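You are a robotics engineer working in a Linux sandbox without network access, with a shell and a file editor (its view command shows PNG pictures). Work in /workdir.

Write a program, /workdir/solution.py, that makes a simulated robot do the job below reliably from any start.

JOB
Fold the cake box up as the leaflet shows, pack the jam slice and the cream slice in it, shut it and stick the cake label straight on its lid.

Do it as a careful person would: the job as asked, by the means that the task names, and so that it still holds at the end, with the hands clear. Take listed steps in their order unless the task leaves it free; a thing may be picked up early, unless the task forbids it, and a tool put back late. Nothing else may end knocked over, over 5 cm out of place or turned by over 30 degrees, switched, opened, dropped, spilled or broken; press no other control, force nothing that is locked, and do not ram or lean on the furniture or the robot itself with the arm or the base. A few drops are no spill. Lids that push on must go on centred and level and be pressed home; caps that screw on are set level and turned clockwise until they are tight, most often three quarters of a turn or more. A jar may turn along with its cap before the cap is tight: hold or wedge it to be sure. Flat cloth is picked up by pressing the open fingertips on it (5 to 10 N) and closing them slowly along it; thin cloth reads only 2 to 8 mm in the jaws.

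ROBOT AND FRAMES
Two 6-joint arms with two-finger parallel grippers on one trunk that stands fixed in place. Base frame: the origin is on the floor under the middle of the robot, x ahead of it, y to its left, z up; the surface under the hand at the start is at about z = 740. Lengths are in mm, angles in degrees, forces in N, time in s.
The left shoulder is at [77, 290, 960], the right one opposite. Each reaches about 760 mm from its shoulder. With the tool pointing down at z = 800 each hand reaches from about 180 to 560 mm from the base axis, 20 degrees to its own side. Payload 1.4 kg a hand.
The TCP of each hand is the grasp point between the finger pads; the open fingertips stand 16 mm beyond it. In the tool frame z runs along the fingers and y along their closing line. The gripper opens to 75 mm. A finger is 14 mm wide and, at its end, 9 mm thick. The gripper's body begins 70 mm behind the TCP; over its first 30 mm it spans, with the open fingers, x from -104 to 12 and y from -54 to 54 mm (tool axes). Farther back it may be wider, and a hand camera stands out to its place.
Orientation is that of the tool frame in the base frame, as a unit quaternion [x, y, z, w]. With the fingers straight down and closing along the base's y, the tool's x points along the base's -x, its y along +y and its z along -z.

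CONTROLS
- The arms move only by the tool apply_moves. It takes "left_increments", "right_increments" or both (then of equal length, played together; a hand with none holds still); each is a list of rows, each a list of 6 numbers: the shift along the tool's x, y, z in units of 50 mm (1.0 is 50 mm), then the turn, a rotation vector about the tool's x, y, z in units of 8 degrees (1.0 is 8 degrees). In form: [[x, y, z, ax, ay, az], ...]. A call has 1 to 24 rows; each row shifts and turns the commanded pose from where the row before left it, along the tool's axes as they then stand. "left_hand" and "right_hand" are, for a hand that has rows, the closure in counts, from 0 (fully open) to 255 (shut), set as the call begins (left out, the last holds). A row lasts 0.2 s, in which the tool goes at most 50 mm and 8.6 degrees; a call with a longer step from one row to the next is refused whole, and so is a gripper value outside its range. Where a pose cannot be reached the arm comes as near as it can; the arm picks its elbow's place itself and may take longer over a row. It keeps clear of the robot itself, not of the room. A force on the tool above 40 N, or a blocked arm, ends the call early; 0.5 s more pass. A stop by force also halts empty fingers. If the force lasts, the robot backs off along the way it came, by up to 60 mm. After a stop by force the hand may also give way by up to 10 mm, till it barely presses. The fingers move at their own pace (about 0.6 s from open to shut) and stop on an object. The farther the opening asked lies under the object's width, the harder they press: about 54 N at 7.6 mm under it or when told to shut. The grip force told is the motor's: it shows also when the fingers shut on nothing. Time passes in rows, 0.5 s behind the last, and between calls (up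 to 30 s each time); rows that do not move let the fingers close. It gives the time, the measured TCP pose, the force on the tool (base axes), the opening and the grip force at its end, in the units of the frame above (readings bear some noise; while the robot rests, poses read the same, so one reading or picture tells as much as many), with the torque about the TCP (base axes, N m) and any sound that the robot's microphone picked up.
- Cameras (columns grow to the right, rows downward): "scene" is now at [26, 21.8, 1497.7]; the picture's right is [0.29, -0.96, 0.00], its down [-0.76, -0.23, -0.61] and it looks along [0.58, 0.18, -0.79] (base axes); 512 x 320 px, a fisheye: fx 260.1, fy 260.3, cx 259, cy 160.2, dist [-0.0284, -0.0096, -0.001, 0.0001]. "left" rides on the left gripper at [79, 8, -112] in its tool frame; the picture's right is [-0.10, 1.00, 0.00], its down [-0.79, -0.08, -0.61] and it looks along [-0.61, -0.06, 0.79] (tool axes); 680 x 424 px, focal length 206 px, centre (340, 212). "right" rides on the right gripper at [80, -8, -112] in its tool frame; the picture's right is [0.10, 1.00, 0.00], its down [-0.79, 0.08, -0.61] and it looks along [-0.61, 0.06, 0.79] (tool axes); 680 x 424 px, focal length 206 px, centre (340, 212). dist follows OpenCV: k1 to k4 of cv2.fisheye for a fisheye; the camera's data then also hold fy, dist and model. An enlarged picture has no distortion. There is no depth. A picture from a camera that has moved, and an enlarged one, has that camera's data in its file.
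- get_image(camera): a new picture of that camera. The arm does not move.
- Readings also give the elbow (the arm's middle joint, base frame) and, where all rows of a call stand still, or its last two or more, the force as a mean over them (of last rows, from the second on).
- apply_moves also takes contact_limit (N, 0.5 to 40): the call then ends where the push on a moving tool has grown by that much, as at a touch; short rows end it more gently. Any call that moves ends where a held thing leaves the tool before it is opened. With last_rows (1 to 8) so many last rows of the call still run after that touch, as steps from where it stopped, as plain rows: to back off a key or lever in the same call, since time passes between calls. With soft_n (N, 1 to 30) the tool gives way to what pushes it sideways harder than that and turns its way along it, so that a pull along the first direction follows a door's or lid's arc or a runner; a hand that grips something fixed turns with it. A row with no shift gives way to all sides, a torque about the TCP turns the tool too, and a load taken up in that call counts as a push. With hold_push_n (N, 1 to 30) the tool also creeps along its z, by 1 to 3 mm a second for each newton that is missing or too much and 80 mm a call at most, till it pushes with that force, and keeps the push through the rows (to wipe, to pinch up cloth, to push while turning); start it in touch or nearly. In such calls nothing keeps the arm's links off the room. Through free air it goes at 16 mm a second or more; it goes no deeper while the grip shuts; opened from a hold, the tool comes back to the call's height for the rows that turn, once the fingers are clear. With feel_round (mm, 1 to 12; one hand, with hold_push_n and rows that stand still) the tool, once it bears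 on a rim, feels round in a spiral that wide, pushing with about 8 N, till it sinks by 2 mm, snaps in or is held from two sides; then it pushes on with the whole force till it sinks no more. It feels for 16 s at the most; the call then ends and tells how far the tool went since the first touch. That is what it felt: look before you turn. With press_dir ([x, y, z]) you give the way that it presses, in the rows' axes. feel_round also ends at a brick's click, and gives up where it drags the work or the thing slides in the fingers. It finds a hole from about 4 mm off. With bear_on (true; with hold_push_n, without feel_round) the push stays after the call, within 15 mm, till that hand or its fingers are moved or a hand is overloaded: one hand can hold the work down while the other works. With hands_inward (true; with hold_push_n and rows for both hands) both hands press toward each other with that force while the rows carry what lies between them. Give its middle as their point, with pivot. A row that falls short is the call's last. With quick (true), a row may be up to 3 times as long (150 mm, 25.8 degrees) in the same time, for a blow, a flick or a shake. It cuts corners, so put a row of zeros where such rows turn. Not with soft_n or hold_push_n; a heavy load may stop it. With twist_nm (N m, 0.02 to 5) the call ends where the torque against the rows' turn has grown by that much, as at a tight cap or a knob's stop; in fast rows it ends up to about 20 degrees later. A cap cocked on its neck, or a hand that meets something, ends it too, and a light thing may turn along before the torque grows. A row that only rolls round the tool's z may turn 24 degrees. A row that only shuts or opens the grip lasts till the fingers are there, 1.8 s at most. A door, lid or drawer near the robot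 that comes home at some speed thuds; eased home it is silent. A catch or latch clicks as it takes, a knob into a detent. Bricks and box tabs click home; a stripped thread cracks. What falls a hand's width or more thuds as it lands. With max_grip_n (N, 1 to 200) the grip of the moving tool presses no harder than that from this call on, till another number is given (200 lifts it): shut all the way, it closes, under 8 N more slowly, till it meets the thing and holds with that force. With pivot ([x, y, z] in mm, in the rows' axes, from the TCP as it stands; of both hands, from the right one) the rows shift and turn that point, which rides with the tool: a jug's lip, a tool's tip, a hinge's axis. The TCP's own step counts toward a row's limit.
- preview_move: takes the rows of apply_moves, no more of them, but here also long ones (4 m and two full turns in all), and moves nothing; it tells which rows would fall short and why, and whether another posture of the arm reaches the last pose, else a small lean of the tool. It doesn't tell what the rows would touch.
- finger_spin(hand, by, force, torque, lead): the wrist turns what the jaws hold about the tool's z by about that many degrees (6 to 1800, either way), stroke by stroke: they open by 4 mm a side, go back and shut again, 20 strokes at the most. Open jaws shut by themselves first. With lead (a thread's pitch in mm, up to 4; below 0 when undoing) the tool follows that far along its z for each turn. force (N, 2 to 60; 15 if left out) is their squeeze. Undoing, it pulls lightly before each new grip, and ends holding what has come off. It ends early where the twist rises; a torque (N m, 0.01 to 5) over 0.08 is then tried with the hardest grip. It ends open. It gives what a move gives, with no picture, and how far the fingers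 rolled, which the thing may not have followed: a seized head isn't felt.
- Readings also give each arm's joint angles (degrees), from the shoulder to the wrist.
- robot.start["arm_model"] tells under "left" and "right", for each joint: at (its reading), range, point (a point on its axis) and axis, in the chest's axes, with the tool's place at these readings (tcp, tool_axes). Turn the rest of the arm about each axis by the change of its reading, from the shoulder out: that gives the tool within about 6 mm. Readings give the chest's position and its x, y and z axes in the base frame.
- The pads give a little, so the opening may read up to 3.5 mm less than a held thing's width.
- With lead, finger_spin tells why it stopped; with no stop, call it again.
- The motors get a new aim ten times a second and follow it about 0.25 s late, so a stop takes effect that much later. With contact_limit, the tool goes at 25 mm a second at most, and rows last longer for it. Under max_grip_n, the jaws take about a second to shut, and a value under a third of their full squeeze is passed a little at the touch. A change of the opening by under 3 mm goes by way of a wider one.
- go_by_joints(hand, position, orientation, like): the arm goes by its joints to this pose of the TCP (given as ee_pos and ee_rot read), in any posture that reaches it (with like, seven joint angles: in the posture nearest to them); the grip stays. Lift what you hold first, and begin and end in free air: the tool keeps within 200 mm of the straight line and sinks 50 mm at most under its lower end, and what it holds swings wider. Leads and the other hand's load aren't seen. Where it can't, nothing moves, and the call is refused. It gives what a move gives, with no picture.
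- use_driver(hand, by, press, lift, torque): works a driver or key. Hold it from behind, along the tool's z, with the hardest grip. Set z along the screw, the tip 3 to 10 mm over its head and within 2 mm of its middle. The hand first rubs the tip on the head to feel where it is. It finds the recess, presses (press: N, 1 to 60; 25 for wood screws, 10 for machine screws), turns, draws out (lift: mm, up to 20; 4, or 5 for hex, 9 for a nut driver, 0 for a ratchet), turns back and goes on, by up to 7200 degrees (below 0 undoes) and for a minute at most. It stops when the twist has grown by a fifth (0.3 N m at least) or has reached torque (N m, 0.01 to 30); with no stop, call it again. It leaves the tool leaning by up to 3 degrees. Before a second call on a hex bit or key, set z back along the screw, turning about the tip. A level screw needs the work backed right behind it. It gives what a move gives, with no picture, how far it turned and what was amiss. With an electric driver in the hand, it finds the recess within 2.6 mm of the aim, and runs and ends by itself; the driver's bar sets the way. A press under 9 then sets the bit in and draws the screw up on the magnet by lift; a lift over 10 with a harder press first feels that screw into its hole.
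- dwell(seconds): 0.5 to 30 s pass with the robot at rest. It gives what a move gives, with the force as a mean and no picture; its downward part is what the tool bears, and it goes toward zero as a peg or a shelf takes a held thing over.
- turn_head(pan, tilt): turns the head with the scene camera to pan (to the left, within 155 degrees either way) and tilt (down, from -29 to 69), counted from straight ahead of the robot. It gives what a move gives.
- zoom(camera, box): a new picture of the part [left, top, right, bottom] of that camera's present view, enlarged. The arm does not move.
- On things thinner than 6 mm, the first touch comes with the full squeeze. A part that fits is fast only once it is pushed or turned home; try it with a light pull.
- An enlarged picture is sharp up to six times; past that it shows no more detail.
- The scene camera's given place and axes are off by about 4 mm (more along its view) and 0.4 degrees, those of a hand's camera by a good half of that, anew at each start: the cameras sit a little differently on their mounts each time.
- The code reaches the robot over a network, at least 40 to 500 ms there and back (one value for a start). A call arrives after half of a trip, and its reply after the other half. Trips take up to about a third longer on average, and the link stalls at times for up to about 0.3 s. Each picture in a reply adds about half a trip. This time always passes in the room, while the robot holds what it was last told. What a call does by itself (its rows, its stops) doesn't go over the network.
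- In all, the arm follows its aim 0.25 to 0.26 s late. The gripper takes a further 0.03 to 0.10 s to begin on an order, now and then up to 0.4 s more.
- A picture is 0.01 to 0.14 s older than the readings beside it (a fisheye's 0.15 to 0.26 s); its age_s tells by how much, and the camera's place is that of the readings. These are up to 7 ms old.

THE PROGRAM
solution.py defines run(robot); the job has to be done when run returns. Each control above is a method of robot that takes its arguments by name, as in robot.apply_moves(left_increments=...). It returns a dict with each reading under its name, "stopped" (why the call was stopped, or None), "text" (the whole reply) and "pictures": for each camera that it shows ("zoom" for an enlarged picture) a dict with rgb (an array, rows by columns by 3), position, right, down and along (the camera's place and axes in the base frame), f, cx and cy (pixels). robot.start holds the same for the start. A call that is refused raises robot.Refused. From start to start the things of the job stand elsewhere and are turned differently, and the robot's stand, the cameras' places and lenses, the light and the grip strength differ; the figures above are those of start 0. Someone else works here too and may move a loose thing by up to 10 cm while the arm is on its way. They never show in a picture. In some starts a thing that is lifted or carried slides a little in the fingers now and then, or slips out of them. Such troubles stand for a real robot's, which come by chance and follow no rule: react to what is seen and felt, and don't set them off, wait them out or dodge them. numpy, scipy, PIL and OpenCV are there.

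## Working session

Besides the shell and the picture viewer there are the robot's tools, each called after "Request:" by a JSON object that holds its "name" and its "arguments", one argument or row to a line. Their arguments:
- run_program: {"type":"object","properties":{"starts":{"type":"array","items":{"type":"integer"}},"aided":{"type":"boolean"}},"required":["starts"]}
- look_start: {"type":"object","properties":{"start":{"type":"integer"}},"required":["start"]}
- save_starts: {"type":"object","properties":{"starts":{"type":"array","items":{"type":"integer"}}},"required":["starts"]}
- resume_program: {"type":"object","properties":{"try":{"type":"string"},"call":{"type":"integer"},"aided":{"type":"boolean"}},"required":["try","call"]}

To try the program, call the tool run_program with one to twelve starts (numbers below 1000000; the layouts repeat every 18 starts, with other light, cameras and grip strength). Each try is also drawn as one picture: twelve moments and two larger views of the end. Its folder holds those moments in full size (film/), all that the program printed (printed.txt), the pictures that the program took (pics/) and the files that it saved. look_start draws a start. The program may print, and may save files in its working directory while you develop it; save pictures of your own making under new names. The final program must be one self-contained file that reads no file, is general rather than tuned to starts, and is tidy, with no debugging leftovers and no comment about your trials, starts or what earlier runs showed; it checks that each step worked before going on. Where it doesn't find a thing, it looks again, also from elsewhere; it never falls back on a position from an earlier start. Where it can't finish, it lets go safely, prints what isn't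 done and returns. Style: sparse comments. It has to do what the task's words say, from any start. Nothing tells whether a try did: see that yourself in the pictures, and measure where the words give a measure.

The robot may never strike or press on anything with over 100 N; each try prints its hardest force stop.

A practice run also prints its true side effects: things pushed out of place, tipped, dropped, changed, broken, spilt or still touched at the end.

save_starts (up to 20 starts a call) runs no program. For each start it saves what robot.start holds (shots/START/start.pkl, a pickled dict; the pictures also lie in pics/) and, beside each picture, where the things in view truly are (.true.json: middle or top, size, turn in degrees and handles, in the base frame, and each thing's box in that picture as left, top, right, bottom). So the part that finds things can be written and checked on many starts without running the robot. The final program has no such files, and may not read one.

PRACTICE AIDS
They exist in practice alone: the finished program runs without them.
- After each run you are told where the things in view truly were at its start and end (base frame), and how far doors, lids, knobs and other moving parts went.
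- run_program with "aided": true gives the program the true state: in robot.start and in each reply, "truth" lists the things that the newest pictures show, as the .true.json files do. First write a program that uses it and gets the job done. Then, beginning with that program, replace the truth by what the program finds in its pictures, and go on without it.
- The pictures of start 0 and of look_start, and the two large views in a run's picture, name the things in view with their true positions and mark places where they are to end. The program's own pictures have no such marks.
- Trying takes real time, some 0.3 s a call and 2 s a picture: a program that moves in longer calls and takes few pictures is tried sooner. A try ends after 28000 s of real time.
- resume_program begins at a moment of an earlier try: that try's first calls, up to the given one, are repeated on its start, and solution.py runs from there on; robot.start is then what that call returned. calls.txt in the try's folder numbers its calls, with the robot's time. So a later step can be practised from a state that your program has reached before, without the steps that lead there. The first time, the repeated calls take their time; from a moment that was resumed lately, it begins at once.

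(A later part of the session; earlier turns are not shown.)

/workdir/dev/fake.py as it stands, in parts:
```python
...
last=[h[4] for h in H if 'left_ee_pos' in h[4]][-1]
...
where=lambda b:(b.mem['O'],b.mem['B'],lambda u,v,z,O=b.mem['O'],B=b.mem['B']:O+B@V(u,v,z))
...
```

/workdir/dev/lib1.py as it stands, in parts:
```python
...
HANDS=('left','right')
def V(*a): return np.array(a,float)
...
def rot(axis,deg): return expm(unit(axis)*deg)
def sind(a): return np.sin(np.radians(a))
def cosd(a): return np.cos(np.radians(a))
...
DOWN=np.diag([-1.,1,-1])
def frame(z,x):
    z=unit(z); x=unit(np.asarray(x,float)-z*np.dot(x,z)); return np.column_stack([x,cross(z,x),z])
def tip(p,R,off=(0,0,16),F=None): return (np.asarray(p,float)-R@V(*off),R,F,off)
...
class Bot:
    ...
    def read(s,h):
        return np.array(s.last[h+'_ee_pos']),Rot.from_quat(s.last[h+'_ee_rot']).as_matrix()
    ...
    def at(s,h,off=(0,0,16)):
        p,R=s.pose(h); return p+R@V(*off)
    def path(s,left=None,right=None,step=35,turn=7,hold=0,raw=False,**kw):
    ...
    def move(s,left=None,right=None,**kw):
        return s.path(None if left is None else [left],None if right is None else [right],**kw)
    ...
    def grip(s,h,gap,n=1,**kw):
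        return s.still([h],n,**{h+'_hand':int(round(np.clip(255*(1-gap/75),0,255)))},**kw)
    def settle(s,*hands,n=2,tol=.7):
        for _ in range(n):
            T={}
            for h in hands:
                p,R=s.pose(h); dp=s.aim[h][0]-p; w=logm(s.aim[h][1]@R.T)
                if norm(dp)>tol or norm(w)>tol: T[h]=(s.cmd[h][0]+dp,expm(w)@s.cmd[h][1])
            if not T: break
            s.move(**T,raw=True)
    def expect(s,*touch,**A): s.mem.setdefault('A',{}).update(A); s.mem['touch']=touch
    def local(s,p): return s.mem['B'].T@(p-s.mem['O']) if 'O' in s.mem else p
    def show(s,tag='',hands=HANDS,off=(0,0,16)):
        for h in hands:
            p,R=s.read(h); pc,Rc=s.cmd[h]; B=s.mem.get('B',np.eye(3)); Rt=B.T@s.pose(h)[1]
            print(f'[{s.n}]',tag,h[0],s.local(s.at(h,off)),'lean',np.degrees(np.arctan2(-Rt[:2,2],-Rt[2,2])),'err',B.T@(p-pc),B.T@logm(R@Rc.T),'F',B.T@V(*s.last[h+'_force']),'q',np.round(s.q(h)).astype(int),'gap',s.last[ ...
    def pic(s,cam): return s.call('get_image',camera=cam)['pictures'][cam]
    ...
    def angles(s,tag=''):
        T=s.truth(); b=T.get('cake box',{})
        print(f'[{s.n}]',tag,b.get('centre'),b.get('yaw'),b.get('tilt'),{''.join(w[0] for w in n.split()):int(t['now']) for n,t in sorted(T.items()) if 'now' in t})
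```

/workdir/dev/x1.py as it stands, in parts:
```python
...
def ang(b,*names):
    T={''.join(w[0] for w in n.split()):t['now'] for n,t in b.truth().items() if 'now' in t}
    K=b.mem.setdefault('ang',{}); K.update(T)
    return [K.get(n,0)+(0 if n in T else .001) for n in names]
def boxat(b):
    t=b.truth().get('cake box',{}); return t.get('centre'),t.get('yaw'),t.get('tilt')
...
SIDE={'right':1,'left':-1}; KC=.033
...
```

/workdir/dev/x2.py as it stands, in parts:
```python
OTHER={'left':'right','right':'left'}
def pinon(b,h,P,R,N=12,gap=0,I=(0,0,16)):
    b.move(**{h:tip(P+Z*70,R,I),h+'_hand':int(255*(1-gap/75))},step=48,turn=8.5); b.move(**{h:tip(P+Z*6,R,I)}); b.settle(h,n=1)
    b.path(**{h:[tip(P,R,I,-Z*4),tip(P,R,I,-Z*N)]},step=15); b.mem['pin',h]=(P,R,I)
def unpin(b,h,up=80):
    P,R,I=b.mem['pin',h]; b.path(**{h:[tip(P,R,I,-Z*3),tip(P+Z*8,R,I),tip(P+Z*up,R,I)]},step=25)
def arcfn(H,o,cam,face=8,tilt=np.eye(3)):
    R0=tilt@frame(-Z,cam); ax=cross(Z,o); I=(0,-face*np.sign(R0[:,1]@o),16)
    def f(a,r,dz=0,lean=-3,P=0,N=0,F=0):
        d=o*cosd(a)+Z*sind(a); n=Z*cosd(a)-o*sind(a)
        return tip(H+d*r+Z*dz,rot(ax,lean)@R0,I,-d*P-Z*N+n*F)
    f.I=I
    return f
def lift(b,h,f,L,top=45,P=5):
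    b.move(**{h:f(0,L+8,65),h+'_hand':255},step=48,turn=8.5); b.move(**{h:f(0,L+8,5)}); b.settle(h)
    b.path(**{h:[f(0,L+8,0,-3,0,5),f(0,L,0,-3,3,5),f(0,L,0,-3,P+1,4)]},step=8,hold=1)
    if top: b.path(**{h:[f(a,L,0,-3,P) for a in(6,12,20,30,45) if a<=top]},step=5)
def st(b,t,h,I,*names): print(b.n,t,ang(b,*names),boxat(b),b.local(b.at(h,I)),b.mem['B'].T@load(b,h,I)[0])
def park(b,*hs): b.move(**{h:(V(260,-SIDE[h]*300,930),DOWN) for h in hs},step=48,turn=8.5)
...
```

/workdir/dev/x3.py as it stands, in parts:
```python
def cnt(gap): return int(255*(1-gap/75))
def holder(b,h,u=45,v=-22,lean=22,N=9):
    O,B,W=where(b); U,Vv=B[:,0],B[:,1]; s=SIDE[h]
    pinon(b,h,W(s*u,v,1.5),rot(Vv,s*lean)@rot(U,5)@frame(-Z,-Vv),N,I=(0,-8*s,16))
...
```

Request:
{"name": "resume_program", "arguments": {
  "try": "035_start3",
  "call": 26,
  "aided": true
}}

```text
start 3: the program ran to its end; ended at 178 s after 101 calls; force stops 0; side effects: none; picture: runs/053_start3/film.png
truly, at the start (base frame, mm): cake box middle [407.0, -41.0, 741.0], turned -89.0 degrees; jam slice middle [354.0, 199.0, 753.0], turned -63.0 degrees; cake box inside top [411.0, -41.0, 742.0], turned -89.0 degrees; cream slice middle [621.0, 228.0, 753.0], turned -139.0 degrees; cake label middle [468.0, -371.0, 815.0], turned -108.0 degrees; cake box right front ear middle [339.0, -145.0, 741.0], turned to -0.0 degrees (shut 90.0, open 0.0); cake box left front ear middle [335.0, 61.0, 741.0], turned to -0.0 degrees (shut 90.0, open 0.0); cake box right outer wall middle [409.0, -153.0, 741.0], turned to -0.0 degrees (shut 90.0, open 0.0); cake box right wall top middle [409.0, -181.0, 741.0], turned to -0.0 degrees (shut 90.0, open 0.0); cake box front wall middle [335.0,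 -42.0, 741.0], turned to 0.0 degrees (shut 90.0, open 0.0); cake box right inner wall middle [410.0, -209.0, 741.0], turned to -0.0 degrees (shut 90.0, open 0.0); cake box left outer wall middle [405.0, 71.0, 741.0], turned to -0.0 degrees (shut 90.0, open 0.0); cake box left wall top middle [405.0, 99.0, 741.0], turned to -0.0 degrees (shut 90.0, open 0.0); cake box left inner wall middle [404.0, 127.0, 741.0], turned to -0.0 degrees (shut 90.0, open 0.0); cake box right back ear middle [479.0, -143.0, 741.0], turned to 0.0 degrees (shut 90.0, open 0.0); cake box left back ear middle [475.0, 63.0, 741.0], turned to 0.0 degrees (shut 90.0, open 0.0)
truly, at the end (base frame, mm): cake box middle [406.0, -45.0, 741.0], turned -89.0 degrees; jam slice middle [337.0, 356.0, 753.0], turned -1.0 degrees; cake box inside top [410.0, -44.0, 742.0], turned -89.0 degrees; cream slice middle [621.0, 228.0, 753.0], turned -139.0 degrees; cake label middle [468.0, -371.0, 815.0], turned -108.0 degrees; cake box right inner wall middle [410.0, -211.0, 750.0], turned to 19.6 degrees (shut 90.0, open 0.0); cake box right front ear middle [338.0, -149.0, 741.0], turned to 0.2 degrees (shut 90.0, open 0.0); cake box right wall top middle [409.0, -185.0, 741.0], turned to 0.6 degrees (shut 90.0, open 0.0); cake box right outer wall middle [409.0, -157.0, 741.0], turned to 0.3 degrees (shut 90.0, open 0.0); cake box left wall top middle [403.0, 64.0, 790.0], turned to 9.9 degrees (shut 90.0, open 0.0); label feeder middle [513.0, -386.0, 777.0], turned -108.0 degrees; cake box left front ear middle [333.0, 57.0, 741.0], turned to 0.2 degrees (shut 90.0, open 0.0); cake box left inner wall middle [404.0, 40.0, 799.0], turned to 90.8 degrees (shut 90.0, open 0.0); cake box front wall middle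 [334.0, -46.0, 741.0], turned to 0.4 degrees (shut 90.0, open 0.0); cake box right back ear middle [479.0, -146.0, 741.0], turned to 0.3 degrees (shut 90.0, open 0.0); cake box left outer wall middle [404.0, 52.0, 765.0], turned to 64.6 degrees (shut 90.0, open 0.0)
truly, parts that move: cake box right front ear turns from 90 (shut) to 0 (open) degrees: -0 at the start, -0 to 0.2 on the way, 0.2 at the end; cake box left front ear turns from 90 (shut) to 0 (open) degrees: -0 at the start, -0 to 0.2 on the way, 0.2 at the end; cake box right outer wall turns from 90 (shut) to 0 (open) degrees: -0 at the start, -0.1 to 1.3 on the way, 0.3 at the end; cake box right wall top turns from 90 (shut) to 0 (open) degrees: -0 at the start, -0.7 to 15.6 on the way, 0.6 at the end; cake box front wall turns from 90 (shut) to 0 (open) degrees: 0 at the start, 0 to 0.4 on the way, 0.4 at the end; cake box right inner wall turns from 90 (shut) to 0 (open) degrees: -0 at the start, -0 to 88.8 on the way, 19.6 at the end; cake box left outer wall turns from 90 (shut) to 0 (open) degrees: -0 at the start, -0.1 to 114.9 on the way, 64.6 at the end; cake box left wall top turns from 90 (shut) to 0 (open) degrees: -0 at the start, -0 to 23.7 on the way, 9.9 at the end
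50.2] ([407.0, -43.0, 741.0], -89.0, 0) [-112.3    2.6   51.1] [ 5.3  4.2 -0.4]
111 72 [0.4, 0.0, 0.1, 0.1, 77.5, 7.5, 50.1] ([407.0, -43.0, 741.0], -89.0, 0) [-95.3   2.5  58.2] [-0.1 -0.7 -1.3]
112 up [0.4, 0.0, 0.1, 0.1, 103.5, 6.4, 50.1] ([407.0, -43.0, 741.0], -89.0, 0) [-73.1   3.9  57.8] [-2.4 -2.7 -4.3]
113 tilt [0.4, 0.0, 0.1, 0.1, 92.1, 5.8, 49.3] ([407.0, -43.0, 741.0], -89.0, 0) [-86.1   0.7  46.6] [ 0.2 -2.  -0.6]
114 (44, 54, 50) [0.4, 0.0, 0.0, 0.1, 95.0, 5.7, 48.9] ([407.0, -43.0, 741.0], -89.0, 0) [-83.3   0.9  48.8] [-0.1  1.7 -2.1]
115 (43, 54, 30) [0.4, 0.0, 0.0, 0.1, 95.0, 5.6, 48.6] ([407.0, -43.0, 741.0], -89.0, 0) [-84.    0.2  46.4] [ 0.2  2.8 -1.1]
116 (42, 30, 30) [0.4, 0.0, 0.0, 0.1, 101.2, 10.2, 73.1] ([407.0, -43.0, 741.0], -89.0, 0) [-80.8  -0.3  42.1] [1.1 1.5 2.6]
117 (38, 10, 30) [0.4, 0.0, 0.0, 0.1, 107.4, 11.8, 82.5] ([407.0, -43.0, 741.0], -89.0, 0) [-77.5   2.2  43.4] [ 4.2  5.7 -0.6]
118 (32, 0, 26) [0.4, 0.0, 0.0, 0.1, 107.9, 14.3, 103.0] ([407.0, -43.0, 741.0], -89.0, 0) [-74.3   3.4  38.6] [ 4.9  5.8 -1.2]
  [119] ['stopped in row 3 (left hand): the held thing left the tool; the commanded pose is now the measured one']
119 (22, 0, 16) [0.4, 0.0, 0.0, 0.1, 114.6, 12.6, 124.5] ([407.0, -43.0, 741.0], -89.0, 0) [-70.3   4.   37.2] [0. 0. 0.]
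120 ('shut', 10) [0.4, 0.1, 0.2, 0.2, 114.9, 1.0, 137.5] ([407.0, -43.0, 741.0], -89.0, 0) [-64.6   4.9  35.6] [-6.9 -5.  -8.4]
[120]  l [-64.6   4.9  35.6] lean [ -3.6 -13.1] err [17.9  4.5 21.9] [ 1.1 -3.4 -0.7] F [ 4.8  3.1 10. ] q [37 43 88 35 95 37] gap 14.8 11.5
121 ('shut', 25) [0.4, 0.1, 0.2, 0.3, 90.0, 23.7, 156.2] ([408.0, -44.0, 741.0], -89.0, 0) [-84.1   4.4  38.6] [  4.6   3.7 -10.5]
[121]  l [-84.1   4.4  38.6] lean [ -0.6 -12.9] err [-0.8  4.1 24.6] [ 0.9 -0.5 -0.4] F [-0.8 -1.8 11.9] q [36 42 89 37 97 36] gap 2.9 22.1
122 ('shut', 200) [0.4, 0.1, 0.2, 0.3, 89.6, 23.2, 156.7] ([408.0, -44.0, 741.0], -89.0, 0) [-84.1   4.3  38.6] [  4.6   3.8 -10.5]
[122]  l [-84.1   4.3  38.6] lean [ -0.6 -12.9] err [-0.7  4.  24.6] [ 0.9 -0.5 -0.4] F [-2.2 -2.2 10.4] q [36 42 89 37 97 36] gap 2.8 50.8
123 open [0.4, 0.0, 0.2, 0.3, 76.5, 11.8, 127.4] ([408.0, -44.0, 741.0], -89.0, 0) [-120.8    4.8   40.7] [  2.6   1.6 -11.8]
124 rest [0.4, 0.0, 0.2, 0.3, 64.6, 9.9, 91.0] ([406.0, -45.0, 741.0], -89.0, 0) [-120.1    1.    85. ] [-2.6 -5.   1.1]
[127]  [406.0, -45.0, 741.0] -89.0 0 {'fw': 0, 'lfe': 0, 'liw': 90, 'low': 64, 'lwt': 9, 'rbe': 0, 'rfe': 0, 'riw': 19, 'row': 0, 'rwt': 0}
```

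```bash
cd /workdir; cat runs/053*/printed.txt | sed 's/\[0.[0-9]*, -*0.[0-9]*, 0.[0-9]*, 0.[0-9]*,/[/; s/741.0//' | cut -c1-150 | head -48
```

```text
[31] grip l [-243.9  -45.8    3.8] lean [ 0. -0.] err [-2.5  0.2 -1.2] [0.  0.1 0.1] F [0.3 0.1 0.6] q [ 24  33 116  30  90 -40] gap 41.3 11.7
{'name': 'jam slice', 'centre': [337.0, 356.0, 753.0], 'size': [70.0, 42.0, 27.0], 'yaw': -1.0, 'tilt': 0, 'foot_top_z': [740.0, 767.0]}
44 12 [1.2, 1.2, 1.1] ([407.0, -42.0, ], -89.0, 0) [-189.7  -19.8    5.1] [5.7 1.5 1.8]
45 22 [0.0, 3.5, 3.7] ([407.0, -42.0, ], -89.0, 0) [-188.3  -19.7    7.3] [7.2 0.2 1.3]
46 32 [0.0, 8.8, 9.8] ([407.0, -42.0, ], -89.0, 0) [-184.9  -19.8   16.9] [ 7.  -0.2  0.7]
47 45 [0.0, 13.5, 14.5] ([407.0, -42.0, ], -89.0, 0) [-182.7  -19.7   25. ] [9.  4.8 0. ]
48 60 [2.5, 15.8, 15.2] ([407.0, -42.0, ], -89.0, 0) [-181.6  -19.8   31.5] [6.1 4.5 1.1]
49 75 [-0.1, 19.0, 27.3] ([407.0, -42.0, ], -89.0, 0) [-174.3  -20.    37.6] [ 4.5  1.7 -1.3]
50 95 [-0.1, 8.8, 74.0] ([407.0, -42.0, ], -89.0, 0) [-145.6  -20.4   41.8] [ 1.7 -3.2 -3.6]
51 115 [0.0, 14.9, 100.4] ([407.0, -42.0, ], -89.0, 0) [-125.9  -19.    34.5] [ 0.7  2.8 -2. ]
53 rest [0.9, 6.1, 49.1] ([407.0, -42.0, ], -89.0, 0) [-201.4  -19.6   69.9] [0.7 3.3 2. ]
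64 12 [1.3, 2.5, 2.4] ([407.0, -42.0, ], -89.0, 0) [189.  -18.2   6.2] [-5.4  1.   1.3]
65 22 [0.0, 5.3, 5.7] ([407.0, -42.0, ], -89.0, 0) [186.3 -18.5   9.3] [-7.1 -0.1  0.7]
66 32 [0.0, 11.2, 12.5] ([407.0, -42.0, ], -89.0, 0) [182.9 -18.2  20.3] [-7.5  3.  -0.8]
67 45 [0.0, 14.3, 18.4] ([407.0, -42.0, ], -89.0, 0) [180.2 -18.4  27.5] [-6.2 -1.1 -0.7]
68 60 [0.0, 15.6, 25.0] ([407.0, -42.0, ], -89.0, 0) [177.8 -18.6  33.5] [-2.6 -3.2  0.8]
69 75 [-0.1, 15.1, 39.1] ([407.0, -42.0, ], -89.0, 0) [168.9 -18.1  41.1] [-1.7 -3.9 -2.5]
70 95 [0.5, 14.3, 81.0] ([407.0, -42.0, ], -89.0, 0) [138.5 -18.3  42.1] [-0.3 -2.8 -2.8]
71 100 [0.1, 13.0, 88.8] ([407.0, -42.0, ], -89.0, 0) [134.3 -18.4  40.2] [ 0.5 -2.6 -3.2]
73 rest [0.7, 3.1, 42.5] ([407.0, -42.0, ], -89.0, 0) [200.4 -19.2  71.4] [ 0.5 -0.8  0.8]
81 down [ 0.0, -0.7, 4.6] ([407.0, -42.0, ], -89.0, 0) [133.6  -2.    2.8] [-4.4  0.8 -6.1]
82 15 [ 0.0, 0.4, 19.0] ([407.0, -42.0, ], -89.0, 0) [114.    9.3  15.5] [ 1.3 -4.1  1.8]
83 35 [ 0.0, 0.4, 19.0] ([407.0, -42.0, ], -89.0, 0) [108.6   5.7  32.1] [-0.9  1.9  2.1]
84 55 [ 0.0, 0.4, 19.001] ([407.0, -42.0, ], -89.0, 0) [98.2  4.9 46.2] [ 0.6 -0.6  1.4]
85 72 [ 0.0, 0.4, 19.001] ([407.0, -42.0, ], -89.0, 0) [88.6  6.3 55.4] [-0.7 -0.3  0.1]
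86 up [ 0.0, 0.4, 19.001] ([407.0, -42.0, ], -89.0, 0) [80.8 -0.2 44.5] [ 2.9 -3.3  0.7]
87 tilt [ 0.0, 0.4, 19.001] ([407.0, -42.0, ], -89.0, 0) [84.2  0.5 47.9] [-0.1 -1.6 -1.4]
88 (44, 54, 50) [ 0.0, 0.4, 19.0] ([407.0, -42.0, ], -89.0, 0) [82.5 -0.7 46.4] [ 0.6 -2.3 -0.6]
89 (43, 54, 30) [ 0.0, 0.4, 19.0] ([407.0, -42.0, ], -89.0, 0) [82.6  0.1 46.7] [ 1.3  0.2 -2. ]
90 (42, 30, 30) [ 0.0, 0.4, 19.0] ([407.0, -42.0, ], -89.0, 0) [82.7 -1.4 40.4] [0.3 1.4 2.2]
91 (38, 10, 30) [ 0.0, 0.4, 19.0] ([407.0, -42.0, ], -89.0, 0) [80.8  2.4 40.6] [-0.4 -0.8 -0.5]
92 (32, 0, 26) [ 0.0, 0.4, 19.0] ([407.0, -42.0, ], -89.0, 0) [79.9  1.3 34.1] [-1.9  4.1 -0.4]
93 (22, 0, 16) [ 0.0, 0.4, 19.0] ([407.0, -42.0, ], -89.0, 0) [77.6  1.4 25.5] [ 2.4 -1.2 -1.4]
94 ('shut', 10) [ 0.0, 0.4, 19.0] ([407.0, -42.0, ], -89.0, 0) [80.3 -0.5 17.4] [ 2.8 -2.3 -1.9]
[94]  r [80.3 -0.5 17.4] lean [  0.1 -11.9] err [-3.1 -0.4  3.5] [-0.1  0.1  0.2] F [ 0.6 -1.4  0.8] q [ 26  38 103  29  94  29] gap 0.0 38.9
95 ('shut', 25) [ 0.0, 0.4, 19.0] ([407.0, -42.0, ], -89.0, 0) [80.3 -0.4 17.4] [ 2.9 -2.6 -1.9]
[95]  r [80.3 -0.4 17.4] lean [  0.1 -11.9] err [-3.1 -0.3  3.5] [-0.1  0.1  0.2] F [ 1.  -1.7  1. ] q [ 26  38 103  29  94  29] gap 0.0 39.5
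96 ('shut', 200) [ 0.0, 0.4, 19.0] ([407.0, -42.0, ], -89.0, 0) [80.3 -0.4 17.4] [ 2.9 -2.6 -1.9]
[96]  r [80.3 -0.4 17.4] lean [  0.1 -11.9] err [-3.1 -0.3  3.5] [-0.1  0.1  0.2] F [ 0.5 -1.5  1. ] q [ 26  38 103  29  94  29] gap 0.0 39.4
97 open [ 0.0, 0.4, 19.0] ([407.0, -42.0, ], -89.0, 0) [117.6   0.5  17.6] [ 2.9 -2.9 -2. ]
98 rest [ 0.0, 0.4, 19.0] ([407.0, -42.0, ], -89.0, 0) [118.7  -1.7  84.9] [-1.5  2.4  2.9]
107 down [ 1.5, 8.2, 66.7] ([407.0, -42.0, ], -89.0, 0) [-152.8   -2.5    4.1] [11.5  1.3 -6.8]
108 15 [ 8.3, 11.5, 70.7] ([407.0, -43.0, ], -89.0, 0) [-138.4    1.8   13.7] [ 4.6 -1.   1.7]
109 35 [ 27.9, 9.5, 55.6] ([407.0, -43.0, ], -89.0, 0) [-132.2    1.7   32. ] [8.  4.6 1.8]
110 55 [ 58.6, 7.6, 50.2] ([407.0, -43.0, ], -89.0, 0) [-112.3    2.6   51.1] [ 5.3  4.2 -0.4]
111 72 [ 77.5, 7.5, 50.1] ([407.0, -43.0, ], -89.0, 0) [-95.3   2.5  58.2] [-0.1 -0.7 -1.3]
112 up [ 103.5, 6.4, 50.1] ([407.0, -43.0, ], -89.0, 0) [-73.1   3.9  57.8] [-2.4 -2.7 -4.3]
113 tilt [ 92.1, 5.8, 49.3] ([407.0, -43.0, ], -89.0, 0) [-86.1   0.7  46.6] [ 0.2 -2.  -0.6]
```

```bash
cd /workdir
cat > dev/x4.py <<'E'
def sideflap(b,h,uh=100,v=-18):
    O,B,W=where(b); U,Vv=B[:,0],B[:,1]; s=SIDE[h]; g=OTHER[h]; nm=[h[0]+n for n in('ow','wt','iw')]
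    b.move(**{h:tip(W(s*215,v,110),frame(-Z,-Vv)),g:tip(W(s*20,v,100),rot(Vv,-s*40)@frame(-Z,-Vv))},step=48,turn=8.5)
    pinon(b,g,W(s*uh,v,1.5),rot(Vv,-s*48)@frame(-Z,-Vv),11,I=(0,8*s,16))
    f=arcfn(W(s*138,v,0),s*U,-Vv); lift(b,h,f,55.3,top=20)
    for p in((32,55,-3,0,3,0,1),(42,55,-3,0,2,0,1),(42,52,0,30,1,0,1),(42,48,0,50,1,0,2),(42,34,0,50,3,0,3),(45,21,0,50,4,0,4),(60,20,0,50,1,0,5),(80,20,0,48,0,0,5),(100,22,0,45,0,0,5),(120,24,0,42,0,0,5),(140,25,0,42,0,0,5),(155,25,0,42,0,0,6)):
        b.move(**{h:f(*p)},step=8)
    st(b,p[0],h,f.I,*nm)
    b.path(**{h:[f(140,28,0,42),f(110,32,0,38),f(70,45,0,30),f(65,90,0,20)]},step=15); unpin(b,g); st(b,'rest',h,f.I,*nm)
def side(b,h):
    O,B,W=where(b); U,Vv=B[:,0],B[:,1]; s=SIDE[h]; nm=('fw','bw')+tuple(h[0]+n for n in('fe','be','ow','wt','iw'))
    def f(u,z,lean,gap,P=0,N=0): return tip(W(s*u,-4,z),rot(Vv,s*lean)@rot(U,12)@frame(-Z,-Vv),(0,-s*gap/2,16),-s*U*P-Z*N)
    def a(al,r,P): return f(85.6+r*cosd(al),r*sind(al),0,75,P,-1)
    I=(0,-s*37.5,16); b.expect(*nm[4:])
    b.move(**{h:f(156,80,0,75),h+'_hand':0},step=48,turn=8.5); b.settle(h,n=1); b.path(**{h:[f(156,50,0,75),f(148,5,0,75),f(146,0,0,75,0,5),f(139,0,0,75,3,5),f(139,0,0,75,6,4)]},step=12,hold=1); st(b,'down',h,I,*nm)
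    for p in((15,53,5),(35,53,4),(55,52,3),(72,51,2)):
        b.move(**{h:a(*p)},step=6); st(b,p[0],h,I,*nm)
    b.path(**{h:[f(94,47,0,75,1),f(88,43,20,75),f(88,43,45,75)]},step=8); st(b,'tilt',h,I,*nm)
    for z,lean,gap,N in((43,45,42,0),(40,0,42,1),(26,0,39,2),(14,0,37,2),(3,0,37,4)):
        b.move(**{h:f(88,z,lean,gap,0,N),h+'_hand':cnt(gap)},step=8,hold=1); st(b,(z,lean,gap),h,(0,-s*gap/2,16),*nm)
    for gap in(27,17,8):
        b.move(**{h:f(87,3,0,gap,0,3),h+'_hand':cnt(gap)},step=4,hold=2); st(b,gap,h,(0,-s*gap/2,16),*nm); b.show('',[h])
    for N in(15,200):
        b.move(**{h:f(86.5,3,0,6,0,2),h+'_hand':255},max_grip_n=N,hold=5); st(b,('shut',N),h,(0,0,16),*nm); b.show('',[h])
    b.grip(h,24,1,max_grip_n=200); st(b,'open',h,I,*nm); b.move(**{h:f(95,90,0,24)},step=20); st(b,'rest',h,I,*nm)
E
cat > dev/e33.py <<'E'
def run(robot):
    b=Bot(robot)
    b.move(right=(V(330,-200,900),DOWN))
    holder(b,'left'); side(b,'right'); unpin(b,'left'); b.move(left=(V(330,200,900),DOWN)); holder(b,'right',u=30); side(b,'left'); unpin(b,'right'); park(b,*HANDS); b.pic('scene'); b.angles()
E
./res.sh 052 93 dev/lib1.py dev/card.py dev/x1.py dev/x2.py dev/x3.py dev/x4.py dev/e33.py; python3 dev/fake.py 052 93 | cut -c1-220
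```

```text
dry run done
```

Request:
{"name": "resume_program", "arguments": {
  "try": "052_start3",
  "call": 93,
  "aided": true
}}

```text
start 3: the program ran to its end; ended at 208 s after 54 calls; force stops 0; side effects: none; picture: runs/054_start3/film.png
truly, at the start (base frame, mm): cake box middle [407.0, -41.0, 741.0], turned -89.0 degrees; jam slice middle [354.0, 199.0, 753.0], turned -63.0 degrees; cake box inside top [411.0, -41.0, 742.0], turned -89.0 degrees; cream slice middle [621.0, 228.0, 753.0], turned -139.0 degrees; cake label middle [468.0, -371.0, 815.0], turned -108.0 degrees; cake box right front ear middle [339.0, -145.0, 741.0], turned to -0.0 degrees (shut 90.0, open 0.0); cake box left front ear middle [335.0, 61.0, 741.0], turned to -0.0 degrees (shut 90.0, open 0.0); cake box right outer wall middle [409.0, -153.0, 741.0], turned to -0.0 degrees (shut 90.0, open 0.0); cake box right wall top middle [409.0, -181.0, 741.0], turned to -0.0 degrees (shut 90.0, open 0.0); cake box front wall middle [335.0, -42.0, 741.0], turned to 0.0 degrees (shut 90.0, open 0.0); cake box right inner wall middle [410.0, -209.0, 741.0], turned to -0.0 degrees (shut 90.0, open 0.0); cake box left outer wall middle [405.0, 71.0, 741.0], turned to -0.0 degrees (shut 90.0, open 0.0); cake box left wall top middle [405.0, 99.0, 741.0], turned to -0.0 degrees (shut 90.0, open 0.0); cake box left inner wall middle [404.0, 127.0, 741.0], turned to -0.0 degrees (shut 90.0, open 0.0); cake box right back ear middle [479.0, -143.0, 741.0], turned to 0.0 degrees (shut 90.0, open 0.0); cake box left back ear middle [475.0, 63.0, 741.0], turned to 0.0 degrees (shut 90.0, open 0.0)
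truly, at the end (base frame, mm): cake box middle [386.0, 10.0, 741.0], turned -92.0 degrees; jam slice middle [337.0, 357.0, 753.0], turned -1.0 degrees; cake box inside top [390.0, 9.0, 742.0], turned -92.0 degrees; cream slice middle [621.0, 228.0, 753.0], turned -139.0 degrees; cake label middle [468.0, -371.0, 815.0], turned -108.0 degrees; cake box left inner wall middle [392.0, 166.0, 764.0], turned to 0.6 degrees (shut 90.0, open 0.0); cake box left front ear middle [320.0, 115.0, 741.0], turned to 0.9 degrees (shut 90.0, open 0.0); cake box left wall top middle [391.0, 149.0, 743.0], turned to 50.4 degrees (shut 90.0, open 0.0); cake box right wall top middle [382.0, -110.0, 781.0], turned to 82.7 degrees (shut 90.0, open 0.0); cake box left outer wall middle [390.0, 122.0, 741.0], turned to 0.0 degrees (shut 90.0, open 0.0); cake box right front ear middle [313.0, -91.0, 741.0], turned to 0.1 degrees (shut 90.0, open 0.0); cake box right inner wall middle [383.0, -83.0, 778.0], turned to 61.9 degrees (shut 90.0, open 0.0); cake box right outer wall middle [383.0, -94.0, 760.0], turned to 47.6 degrees (shut 90.0, open 0.0); label feeder middle [513.0, -386.0, 777.0], turned -108.0 degrees; cake box left back ear middle [460.0, 110.0, 741.0], turned to 0.8 degrees (shut 90.0, open 0.0); cake box right back ear middle [453.0, -96.0, 741.0], turned to 0.1 degrees (shut 90.0, open 0.0)
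truly, parts that move: cake box right front ear turns from 90 (shut) to 0 (open) degrees: -0 at the start, -0 to 0.1 on the way, 0.1 at the end; cake box left front ear turns from 90 (shut) to 0 (open) degrees: -0 at the start, -0 to 0.9 on the way, 0.9 at the end; cake box right outer wall turns from 90 (shut) to 0 (open) degrees: -0 at the start, -0.1 to 89.6 on the way, 47.6 at the end; cake box right wall top turns from 90 (shut) to 0 (open) degrees: -0 at the start, -0 to 146.6 on the way, 82.7 at the end; cake box front wall turns from 90 (shut) to 0 (open) degrees: 0 at the start, 0 to 0.2 on the way, 0.2 at the end; cake box right inner wall turns from 90 (shut) to 0 (open) degrees: -0 at the start, -3.8 to 109 on the way, 61.9 at the end; cake box left outer wall turns from 90 (shut) to 0 (open) degrees: -0 at the start, -0.1 to 0.7 on the way, 0 at the end; cake box left wall top turns from 90 (shut) to 0 (open) degrees: -0 at the start, -0 to 151.3 on the way, 50.4 at the end
6] ([386.0, 9.0, 741.0], -92.0, 0) [-74.   13.4  73.5] [ 5.5  3.6 -8.6]
132 tilt [0.2, 0.0, 0.901, 0.9, 0.0, 50.3, 0.6] ([386.0, 9.0, 741.0], -92.0, 0) [-74.7   9.   66. ] [-0.5  1.3 -6.9]
133 (43, 45, 42) [0.2, 0.0, 0.901, 0.9, 0.0, 50.3, 0.6] ([386.0, 9.0, 741.0], -92.0, 0) [-73.3  10.5  65.9] [-3.  -1.8 -5.9]
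134 (40, 0, 42) [0.2, 0.0, 0.9, 0.9, 0.0, 50.3, 0.6] ([386.0, 9.0, 741.0], -92.0, 0) [-74.7   6.5  60.4] [ 5.2  4.8 -9.4]
135 (26, 0, 39) [0.2, 0.0, 0.9, 0.9, 0.0, 50.3, 0.6] ([386.0, 9.0, 741.0], -92.0, 0) [-73.5   6.1  44.5] [  2.4   2.1 -10.1]
136 (14, 0, 37) [0.2, 0.0, 0.9, 0.9, 0.0, 50.3, 0.6] ([386.0, 9.0, 741.0], -92.0, 0) [-73.2   7.4  34.7] [  3.5   4.  -11.3]
137 (3, 0, 37) [0.2, 0.0, 0.9, 0.9, 0.0, 50.3, 0.6] ([386.0, 9.0, 741.0], -92.0, 0) [-74.3   4.7  17.4] [  0.6  -0.4 -10.6]
138 27 [0.2, 0.0, 0.9, 0.9, 0.0, 50.3, 0.6] ([386.0, 9.0, 741.0], -92.0, 0) [-72.9   3.3  15.2] [-1.1 -1.4 -8.4]
[138]  l [-59.4   3.3  16.1] lean [ -3.4 -13. ] err [15.8 12.2 19.7] [ 2.1 -4.   0.2] F [0.9 1.3 0.2] q [ 33  38 104  25  93  31] gap 26.7 0.1
139 17 [0.2, 0.0, 0.9, 0.9, 0.0, 50.3, 0.6] ([386.0, 9.0, 741.0], -92.0, 0) [-72.7   3.5  14.5] [-2.9 -3.9 -7.9]
[139]  l [-64.3   3.5  15. ] lean [ -3.3 -13. ] err [16.3 12.4 18.6] [ 2.1 -3.8 -0.3] F [ 0.4  1.6 -0.7] q [ 33  37 104  24  93  30] gap 16.6 0.1
140 8 [0.2, 0.0, 0.9, 0.9, 0.0, 50.3, 0.6] ([386.0, 9.0, 741.0], -92.0, 0) [-72.7   3.9  14.2] [-2.9 -3.9 -7.6]
[140]  l [-68.7   3.9  14.4] lean [ -3.3 -13.1] err [16.6 13.  18. ] [ 2.2 -3.9 -0.2] F [ 1.9  1.4 -0.5] q [ 32  37 105  24  93  30] gap 9.4 0.0
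141 ('shut', 15) [0.2, 0.0, 0.9, 0.9, 0.0, 50.3, 0.6] ([386.0, 9.0, 741.0], -92.0, 0) [-69.3   4.4  15.6] [-1.3 -1.5 -7.2]
[141]  l [-69.3   4.4  15.6] lean [ -3.4 -13.3] err [15.4 11.5 17.1] [ 2.  -3.8 -0.1] F [ 1.1  1.5 -1.6] q [ 32  37 105  24  93  30] gap 0.0 39.2
142 ('shut', 200) [0.2, 0.0, 0.9, 0.8, 0.0, 50.3, 0.6] ([386.0, 9.0, 741.0], -92.0, 0) [-69.4   4.5  15.7] [-1.3 -1.6 -7.3]
[142]  l [-69.4   4.5  15.7] lean [ -3.4 -13.3] err [15.3 11.6 17.2] [ 2.  -3.8 -0.1] F [ 1.3  1.3 -0.8] q [ 32  37 105  24  93  30] gap 0.0 39.4
143 open [0.2, 0.0, 0.9, 0.8, 0.0, 50.3, 0.6] ([386.0, 9.0, 741.0], -92.0, 0) [-107.1    5.    14.4] [-0.8 -1.  -7.8]
144 rest [0.2, 0.0, 0.901, 0.8, 0.0, 50.3, 0.6] ([386.0, 9.0, 741.0], -92.0, 0) [-111.3    4.9  103.5] [ 4.6  2.9 -5.3]
[147]  [386.0, 10.0, 741.0] -92.0 0 {'lbe': 0, 'lfe': 0, 'liw': 0, 'low': 0, 'lwt': 50, 'rbe': 0, 'rfe': 0, 'riw': 61, 'row': 47, 'rwt': 82}
```

```bash
cd /workdir; cat runs/054*/printed.txt | sed 's/\[-*[0-9]\.[0-9]*, -*[0-9]\.[0-9]*, -*[0-9]\.[0-9]*, -*[0-9]\.[0-9]*,/[/; s/741.0//' | cut -c1-170 | head -26
```

```text
101 down [ 0.0, 92.4, 1.3] ([387.0, -4.0, ], -90.0, 0) [132.9  -5.6   1.5] [-7.6  3.9 -5.4]
102 15 [ 10.2, 91.0, 1.3] ([388.0, -4.0, ], -90.0, 0) [132.6  -4.7  11.5] [-7.1  5.   2.1]
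103 35 [ 31.3, 85.6, 1.3] ([388.0, -4.0, ], -90.0, 0) [126.   -4.7  29.6] [-4.8  2.7  1.5]
104 55 [ 51.4, 82.1, 1.3] ([388.0, -4.0, ], -90.0, 0) [114.1  -4.4  43. ] [-5.3  4.6  1.1]
105 72 [ 75.5, 81.4, 1.3] ([388.0, -4.0, ], -90.0, 0) [95.5  1.8 53. ] [-1.2  0.4 -0.5]
106 tilt [ 86.1, 79.3, 1.3] ([388.0, -4.0, ], -90.0, 0) [88.9 -4.3 42.8] [ 0.6  4.1 -1.3]
107 (43, 45, 42) [ 87.8, 78.7, 1.3] ([388.0, -4.0, ], -90.0, 0) [87.8 -3.9 44.1] [ 0.4  1.4 -1.6]
108 (40, 0, 42) [ 85.7, 113.2, 3.6] ([388.0, -4.0, ], -90.0, 0) [88.  -5.3 39.3] [-3.6  6.  -0.3]
109 (26, 0, 39) [ 87.4, 127.7, 5.3] ([388.0, -4.0, ], -90.0, 0) [86.9 -5.5 24.4] [ 0.9  0.6 -1.2]
110 (14, 0, 37) [ 85.7, 136.5, 6.1] ([388.0, -4.0, ], -90.0, 0) [86.4 -7.1 12. ] [-0.9  4.8 -1.1]
111 (3, 0, 37) [ 87.8, 140.2, 6.9] ([388.0, -4.0, ], -90.0, 0) [87.6 -7.2  3.3] [-0.3  2.1 -4.5]
112 27 [ 89.6, 143.6, 9.8] ([388.0, -4.0, ], -90.0, 0) [84.3 -6.6  3.2] [ 2.3 -1.9 -3.2]
[112]  r [70.8 -6.6  3.3] lean [  0.3 -11.4] err [-5.4  2.8  6.9] [0.5 0.9 0. ] F [-0.  -0.2  2.7] q [ 33  40 102  29  95  38] gap 28.0 7.6
  [113] ['stopped in row 4 (right hand): the held thing left the tool; the commanded pose is now the measured one']
113 17 [ 87.1, 95.2, 72.2] ([388.0, -3.0, ], -90.0, 0) [84.6 -5.9  4.2] [0. 0. 0.]
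[113]  r [76.1 -5.8  4.2] lean [  0.4 -11.2] err [0. 0. 0.] [0. 0. 0.] F [-0.  -1.9  2.4] q [ 32  40 103  28  95  37] gap 20.1 1.3
114 8 [ 88.8, 74.4, 103.4] ([388.0, 1.0, ], -90.0, 0) [81.5 -5.4  3.1] [ 1.5 -0.1 -2.8]
[114]  r [77.5 -5.5  3.2] lean [  1.  -11.8] err [-8.5  4.2  6.7] [0.9 1.7 0.1] F [-2.1  1.8  1.8] q [ 32  40 104  27  95  37] gap 8.7 1.8
115 ('shut', 15) [ 88.3, 73.7, 107.8] ([388.0, 0.0, ], -90.0, 0) [79.1 -5.5  3.4] [ 0.7  1.3 -2.1]
[115]  r [79.1 -5.5  3.4] lean [  0.8 -11.9] err [-6.4  2.2  4.8] [ 0.6  1.2 -0. ] F [-0.5  0.5  1.8] q [ 32  39 104  27  95  36] gap 5.7 15.9
116 ('shut', 200) [ 88.0, 73.8, 109.0] ([388.0, 0.0, ], -90.0, 0) [79.4 -5.6  3.3] [ 0.2  1.8 -2.1]
[116]  r [79.4 -5.6  3.3] lean [  0.8 -11.9] err [-6.1  2.1  4.7] [ 0.6  1.2 -0. ] F [-0.3  1.   1.8] q [ 32  39 104  27  95  36] gap 4.8 51.4
117 open [ 68.0, 79.8, 102.6] ([389.0, 8.0, ], -91.0, 0) [118.2  -5.2   3.3] [ 1.   0.6 -2.3]
118 rest [ 47.7, 82.8, 61.9] ([386.0, 10.0, ], -92.0, 0) [122.   -5.8  85.4] [-0.7  0.   2.2]
127 down [ 0.0, 50.3, 0.6] ([386.0, 9.0, ], -92.0, 0) [-89.5  13.1  12.6] [ 0.6 -2.4 -7.8]
128 15 [ 0.0, 50.3, 0.6] ([386.0, 9.0, ], -92.0, 0) [-89.3  18.1  35.2] [ 1.5  1.  -7.2]
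```

```bash
cd /workdir
python3 - <<'E'
s=open('dev/x4.py').read()
a=s.index("    for gap in(27,17,8):"); z=s.index("    b.grip(h,24,1,max_grip_n=200); st(b,'open'")
s=s[:a]+'''    def tab(t):
        o,al,be=ang(b,*nm[4:]); P=V(85.6,.75)+52.3*V(cosd(o),sind(o))+4.7*V(cosd(o+al),sind(o+al))+52.6*V(cosd(o+al+be),sind(o+al+be))
        print(b.n,t,o,al,be,'tab',P,'gap',b.last[h+'_finger_gap'],b.last[h+'_gripper_force'],boxat(b)[0],b.local(b.at(h)))
    for gap,z in((27,3),(18,3),(14,3),(11,6),(8,12),(7,12),(6.3,12),(5.6,12),(5,12)):
        b.move(**{h:f(86.5,z,0,gap,0,1),h+'_hand':cnt(gap)},step=4,hold=3); tab(gap)
    for z,N in((12,8),(10,14)):
        b.move(**{h:f(86.5,z,0,5,0,N)},hold=2); tab(N)
    b.move(**{h:f(86.5,10,0,6),h+'_hand':cnt(9)},hold=3); tab('9')
    b.move(**{h:f(86.5,40,0,9)},hold=1); tab('up')
    b.move(**{h:f(86.5,40,0,5),h+'_hand':255},max_grip_n=10,hold=5); tab('shut')
    for z,N in((40,12),(38,22)):
        b.move(**{h:f(86.5,z,0,5,0,N)},hold=2); tab(N)
    b.move(**{h:f(86.5,36,0,5)})
'''+s[z:]
s=s.replace("; st(b,p[0],h,I,*nm)","").replace("; st(b,(z,lean,gap),h,(0,-s*gap/2,16),*nm)","")
open('dev/x4.py','w').write(s)
E
cat > dev/e33.py <<'E'
def run(robot):
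    b=Bot(robot)
    b.move(right=(V(330,-200,900),DOWN))
    holder(b,'left',N=14); side(b,'right'); unpin(b,'left'); park(b,*HANDS); b.pic('scene'); b.angles()
E
./res.sh 052 93 dev/lib1.py dev/card.py dev/x1.py dev/x2.py dev/x3.py dev/x4.py dev/e33.py; python3 dev/fake.py 052 93 | cut -c1-220
```

```text
dry run done
```

Request:
{"name": "resume_program", "arguments": {
  "try": "052_start3",
  "call": 93,
  "aided": true
}}

```text
start 3: the program ran to its end; ended at 190 s after 40 calls; force stops 0; side effects: none; picture: runs/055_start3/film.png
truly, at the start (base frame, mm): cake box middle [407.0, -41.0, 741.0], turned -89.0 degrees; jam slice middle [354.0, 199.0, 753.0], turned -63.0 degrees; cake box inside top [411.0, -41.0, 742.0], turned -89.0 degrees; cream slice middle [621.0, 228.0, 753.0], turned -139.0 degrees; cake label middle [468.0, -371.0, 815.0], turned -108.0 degrees; cake box right front ear middle [339.0, -145.0, 741.0], turned to -0.0 degrees (shut 90.0, open 0.0); cake box left front ear middle [335.0, 61.0, 741.0], turned to -0.0 degrees (shut 90.0, open 0.0); cake box right outer wall middle [409.0, -153.0, 741.0], turned to -0.0 degrees (shut 90.0, open 0.0); cake box right wall top middle [409.0, -181.0, 741.0], turned to -0.0 degrees (shut 90.0, open 0.0); cake box front wall middle [335.0, -42.0, 741.0], turned to 0.0 degrees (shut 90.0, open 0.0); cake box right inner wall middle [410.0, -209.0, 741.0], turned to -0.0 degrees (shut 90.0, open 0.0); cake box left outer wall middle [405.0, 71.0, 741.0], turned to -0.0 degrees (shut 90.0, open 0.0); cake box left wall top middle [405.0, 99.0, 741.0], turned to -0.0 degrees (shut 90.0, open 0.0); cake box left inner wall middle [404.0, 127.0, 741.0], turned to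 -0.0 degrees (shut 90.0, open 0.0); cake box right back ear middle [479.0, -143.0, 741.0], turned to 0.0 degrees (shut 90.0, open 0.0); cake box left back ear middle [475.0, 63.0, 741.0], turned to 0.0 degrees (shut 90.0, open 0.0)
truly, at the end (base frame, mm): cake box middle [386.0, 0.0, 741.0], turned -90.0 degrees; jam slice middle [337.0, 357.0, 753.0], turned -1.0 degrees; cake box inside top [390.0, 0.0, 742.0], turned -90.0 degrees; cream slice middle [621.0, 228.0, 753.0], turned -139.0 degrees; cake label middle [468.0, -371.0, 815.0], turned -108.0 degrees; cake box left inner wall middle [387.0, 142.0, 772.0], turned to 3.1 degrees (shut 90.0, open 0.0); cake box left wall top middle [387.0, 138.0, 744.0], turned to 78.0 degrees (shut 90.0, open 0.0); cake box right wall top middle [385.0, -119.0, 782.0], turned to 83.0 degrees (shut 90.0, open 0.0); cake box left front ear middle [316.0, 104.0, 742.0], turned to 1.3 degrees (shut 90.0, open 0.0); cake box right front ear middle [315.0, -103.0, 741.0], turned to 0.2 degrees (shut 90.0, open 0.0); cake box left outer wall middle [387.0, 112.0, 741.0], turned to 0.9 degrees (shut 90.0, open 0.0); cake box right inner wall middle [385.0, -92.0, 782.0], turned to 52.8 degrees (shut 90.0, open 0.0); cake box right outer wall middle [385.0, -103.0, 761.0], turned to 48.0 degrees (shut 90.0, open 0.0); label feeder middle [513.0, -386.0, 777.0], turned -108.0 degrees; cake box left back ear middle [457.0, 102.0, 742.0], turned to 1.3 degrees (shut 90.0, open 0.0); cake box right back ear middle [455.0, -104.0, 741.0], turned to 0.1 degrees (shut 90.0, open 0.0)
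truly, parts that move: cake box right front ear turns from 90 (shut) to 0 (open) degrees: -0 at the start, -0 to 0.2 on the way, 0.2 at the end; cake box left front ear turns from 90 (shut) to 0 (open) degrees: -0 at the start, -0 to 2.8 on the way, 1.3 at the end; cake box right outer wall turns from 90 (shut) to 0 (open) degrees: -0 at the start, -0 to 90 on the way, 48 at the end; cake box right wall top turns from 90 (shut) to 0 (open) degrees: -0 at the start, -0 to 143.7 on the way, 83 at the end; cake box front wall turns from 90 (shut) to 0 (open) degrees: 0 at the start, 0 to 0.2 on the way, 0.2 at the end; cake box right inner wall turns from 90 (shut) to 0 (open) degrees: -0 at the start, -0 to 84.2 on the way, 52.8 at the end; cake box left outer wall turns from 90 (shut) to 0 (open) degrees: -0 at the start, -0 to 3 on the way, 0.9 at the end; cake box left wall top turns from 90 (shut) to 0 (open) degrees: -0 at the start, -0 to 79.2 on the way, 78 at the end
101 down [0.2, 0.0, 0.1, 0.1, 0.2, 92.5, 1.3] ([388.0, -4.0, 741.0], -90.0, 0) [133.1  -5.6   1.1] [-6.7  2.3 -5.1]
106 tilt [0.2, 0.0, 0.1, 0.101, 87.1, 79.3, 1.3] ([388.0, -4.0, 741.0], -90.0, 0) [88.9 -4.7 42.7] [ 0.5 -0.3 -1.3]
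112 27 90.0 143.7 9.2 tab [58.9  2.4] gap 28.4 5.4 [388.0, -4.0, 741.0] [71.1 -7.   3.6]
113 18 89.7 92.4 72.5 tab [67.2  2.2] gap 19.3 7.4 [388.0, -4.0, 741.0] [74.9 -6.7  4.4]
  [114] ['heard: click', 'stopped in row 3 (right hand): the held thing left the tool; the commanded pose is now the measured one']
114 14 83.0 95.1 84.2 tab [80.2  0.7] gap 14.6 0.4 [388.0, -2.0, 741.0] [84.1 -6.6  4.4]
115 11 81.0 97.9 82.6 tab [81.3  0.5] gap 14.2 0.8 [389.0, 1.0, 741.0] [81.6 -6.6  3.7]
116 8 87.0 98.5 82.9 tab [82.2 -0.1] gap 7.5 0.0 [388.0, -1.0, 742.0] [81.1 -6.3  5.7]
117 7 86.9 98.5 82.9 tab [82.2 -0. ] gap 7.5 0.7 [388.0, -1.0, 742.0] [81.  -6.1  5.9]
118 6.3 87.9 98.2 83.3 tab [82.3 -0.1] gap 6.5 4.4 [388.0, -1.0, 742.0] [80.7 -6.   5.9]
119 5.6 87.7 98.1 83.3 tab [82.2 -0.1] gap 6.5 4.4 [388.0, -1.0, 742.0] [80.9 -5.8  6.2]
120 5 87.9 97.5 83.9 tab [82.2 -0. ] gap 6.4 7.8 [388.0, -1.0, 742.0] [80.7 -5.6  6.3]
121 8 88.6 97.5 83.9 tab [82.2 -0.1] gap 6.3 7.9 [386.0, -4.0, 741.0] [ 82.9 -10.    3.2]
122 14 88.7 97.5 83.9 tab [82.2 -0.1] gap 6.3 7.4 [386.0, -4.0, 741.0] [ 82.8 -10.5   2.3]
123 9 85.9 98.9 82.5 tab [82.2 -0. ] gap 8.7 0.7 [387.0, -3.0, 741.0] [82.  -7.8  4.7]
124 up 85.6 99.5 79.9 tab [80.3  0.1] gap 8.7 0.1 [387.0, -2.0, 742.0] [81.7 -7.8 34.7]
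125 shut 88.9 97.4 83.2 tab [81.5 -0.1] gap 6.1 11.8 [387.0, -4.0, 742.0] [82.4 -6.6 36.5]
126 12 89.0 97.5 83.9 tab [82.2 -0.1] gap 6.0 11.3 [385.0, -5.0, 741.0] [84.1 -9.7 32.7]
127 22 88.6 97.6 83.8 tab [82.2 -0.1] gap 6.4 9.5 [384.0, -5.0, 741.0] [ 85.7 -13.4  17.7]
129 open [0.2, 0.1, 0.2, 0.1, 76.6, 97.7, 81.5] ([385.0, -3.0, 742.0], -90.0, 1) [120.3 -10.9  30.2] [0.8 0.5 2.6]
130 rest [0.2, 0.1, 0.2, 0.101, 48.0, 83.0, 52.8] ([386.0, 0.0, 741.0], -90.0, 0) [118.2  -6.2  87.3] [ 0.4 -0.7  0.9]
[133]  [386.0, 0.0, 741.0] -90.0 0 {'lbe': 1, 'lfe': 1, 'liw': 3, 'low': 0, 'lwt': 78, 'rbe': 0, 'rfe': 0, 'riw': 52, 'row': 48, 'rwt': 83}
```

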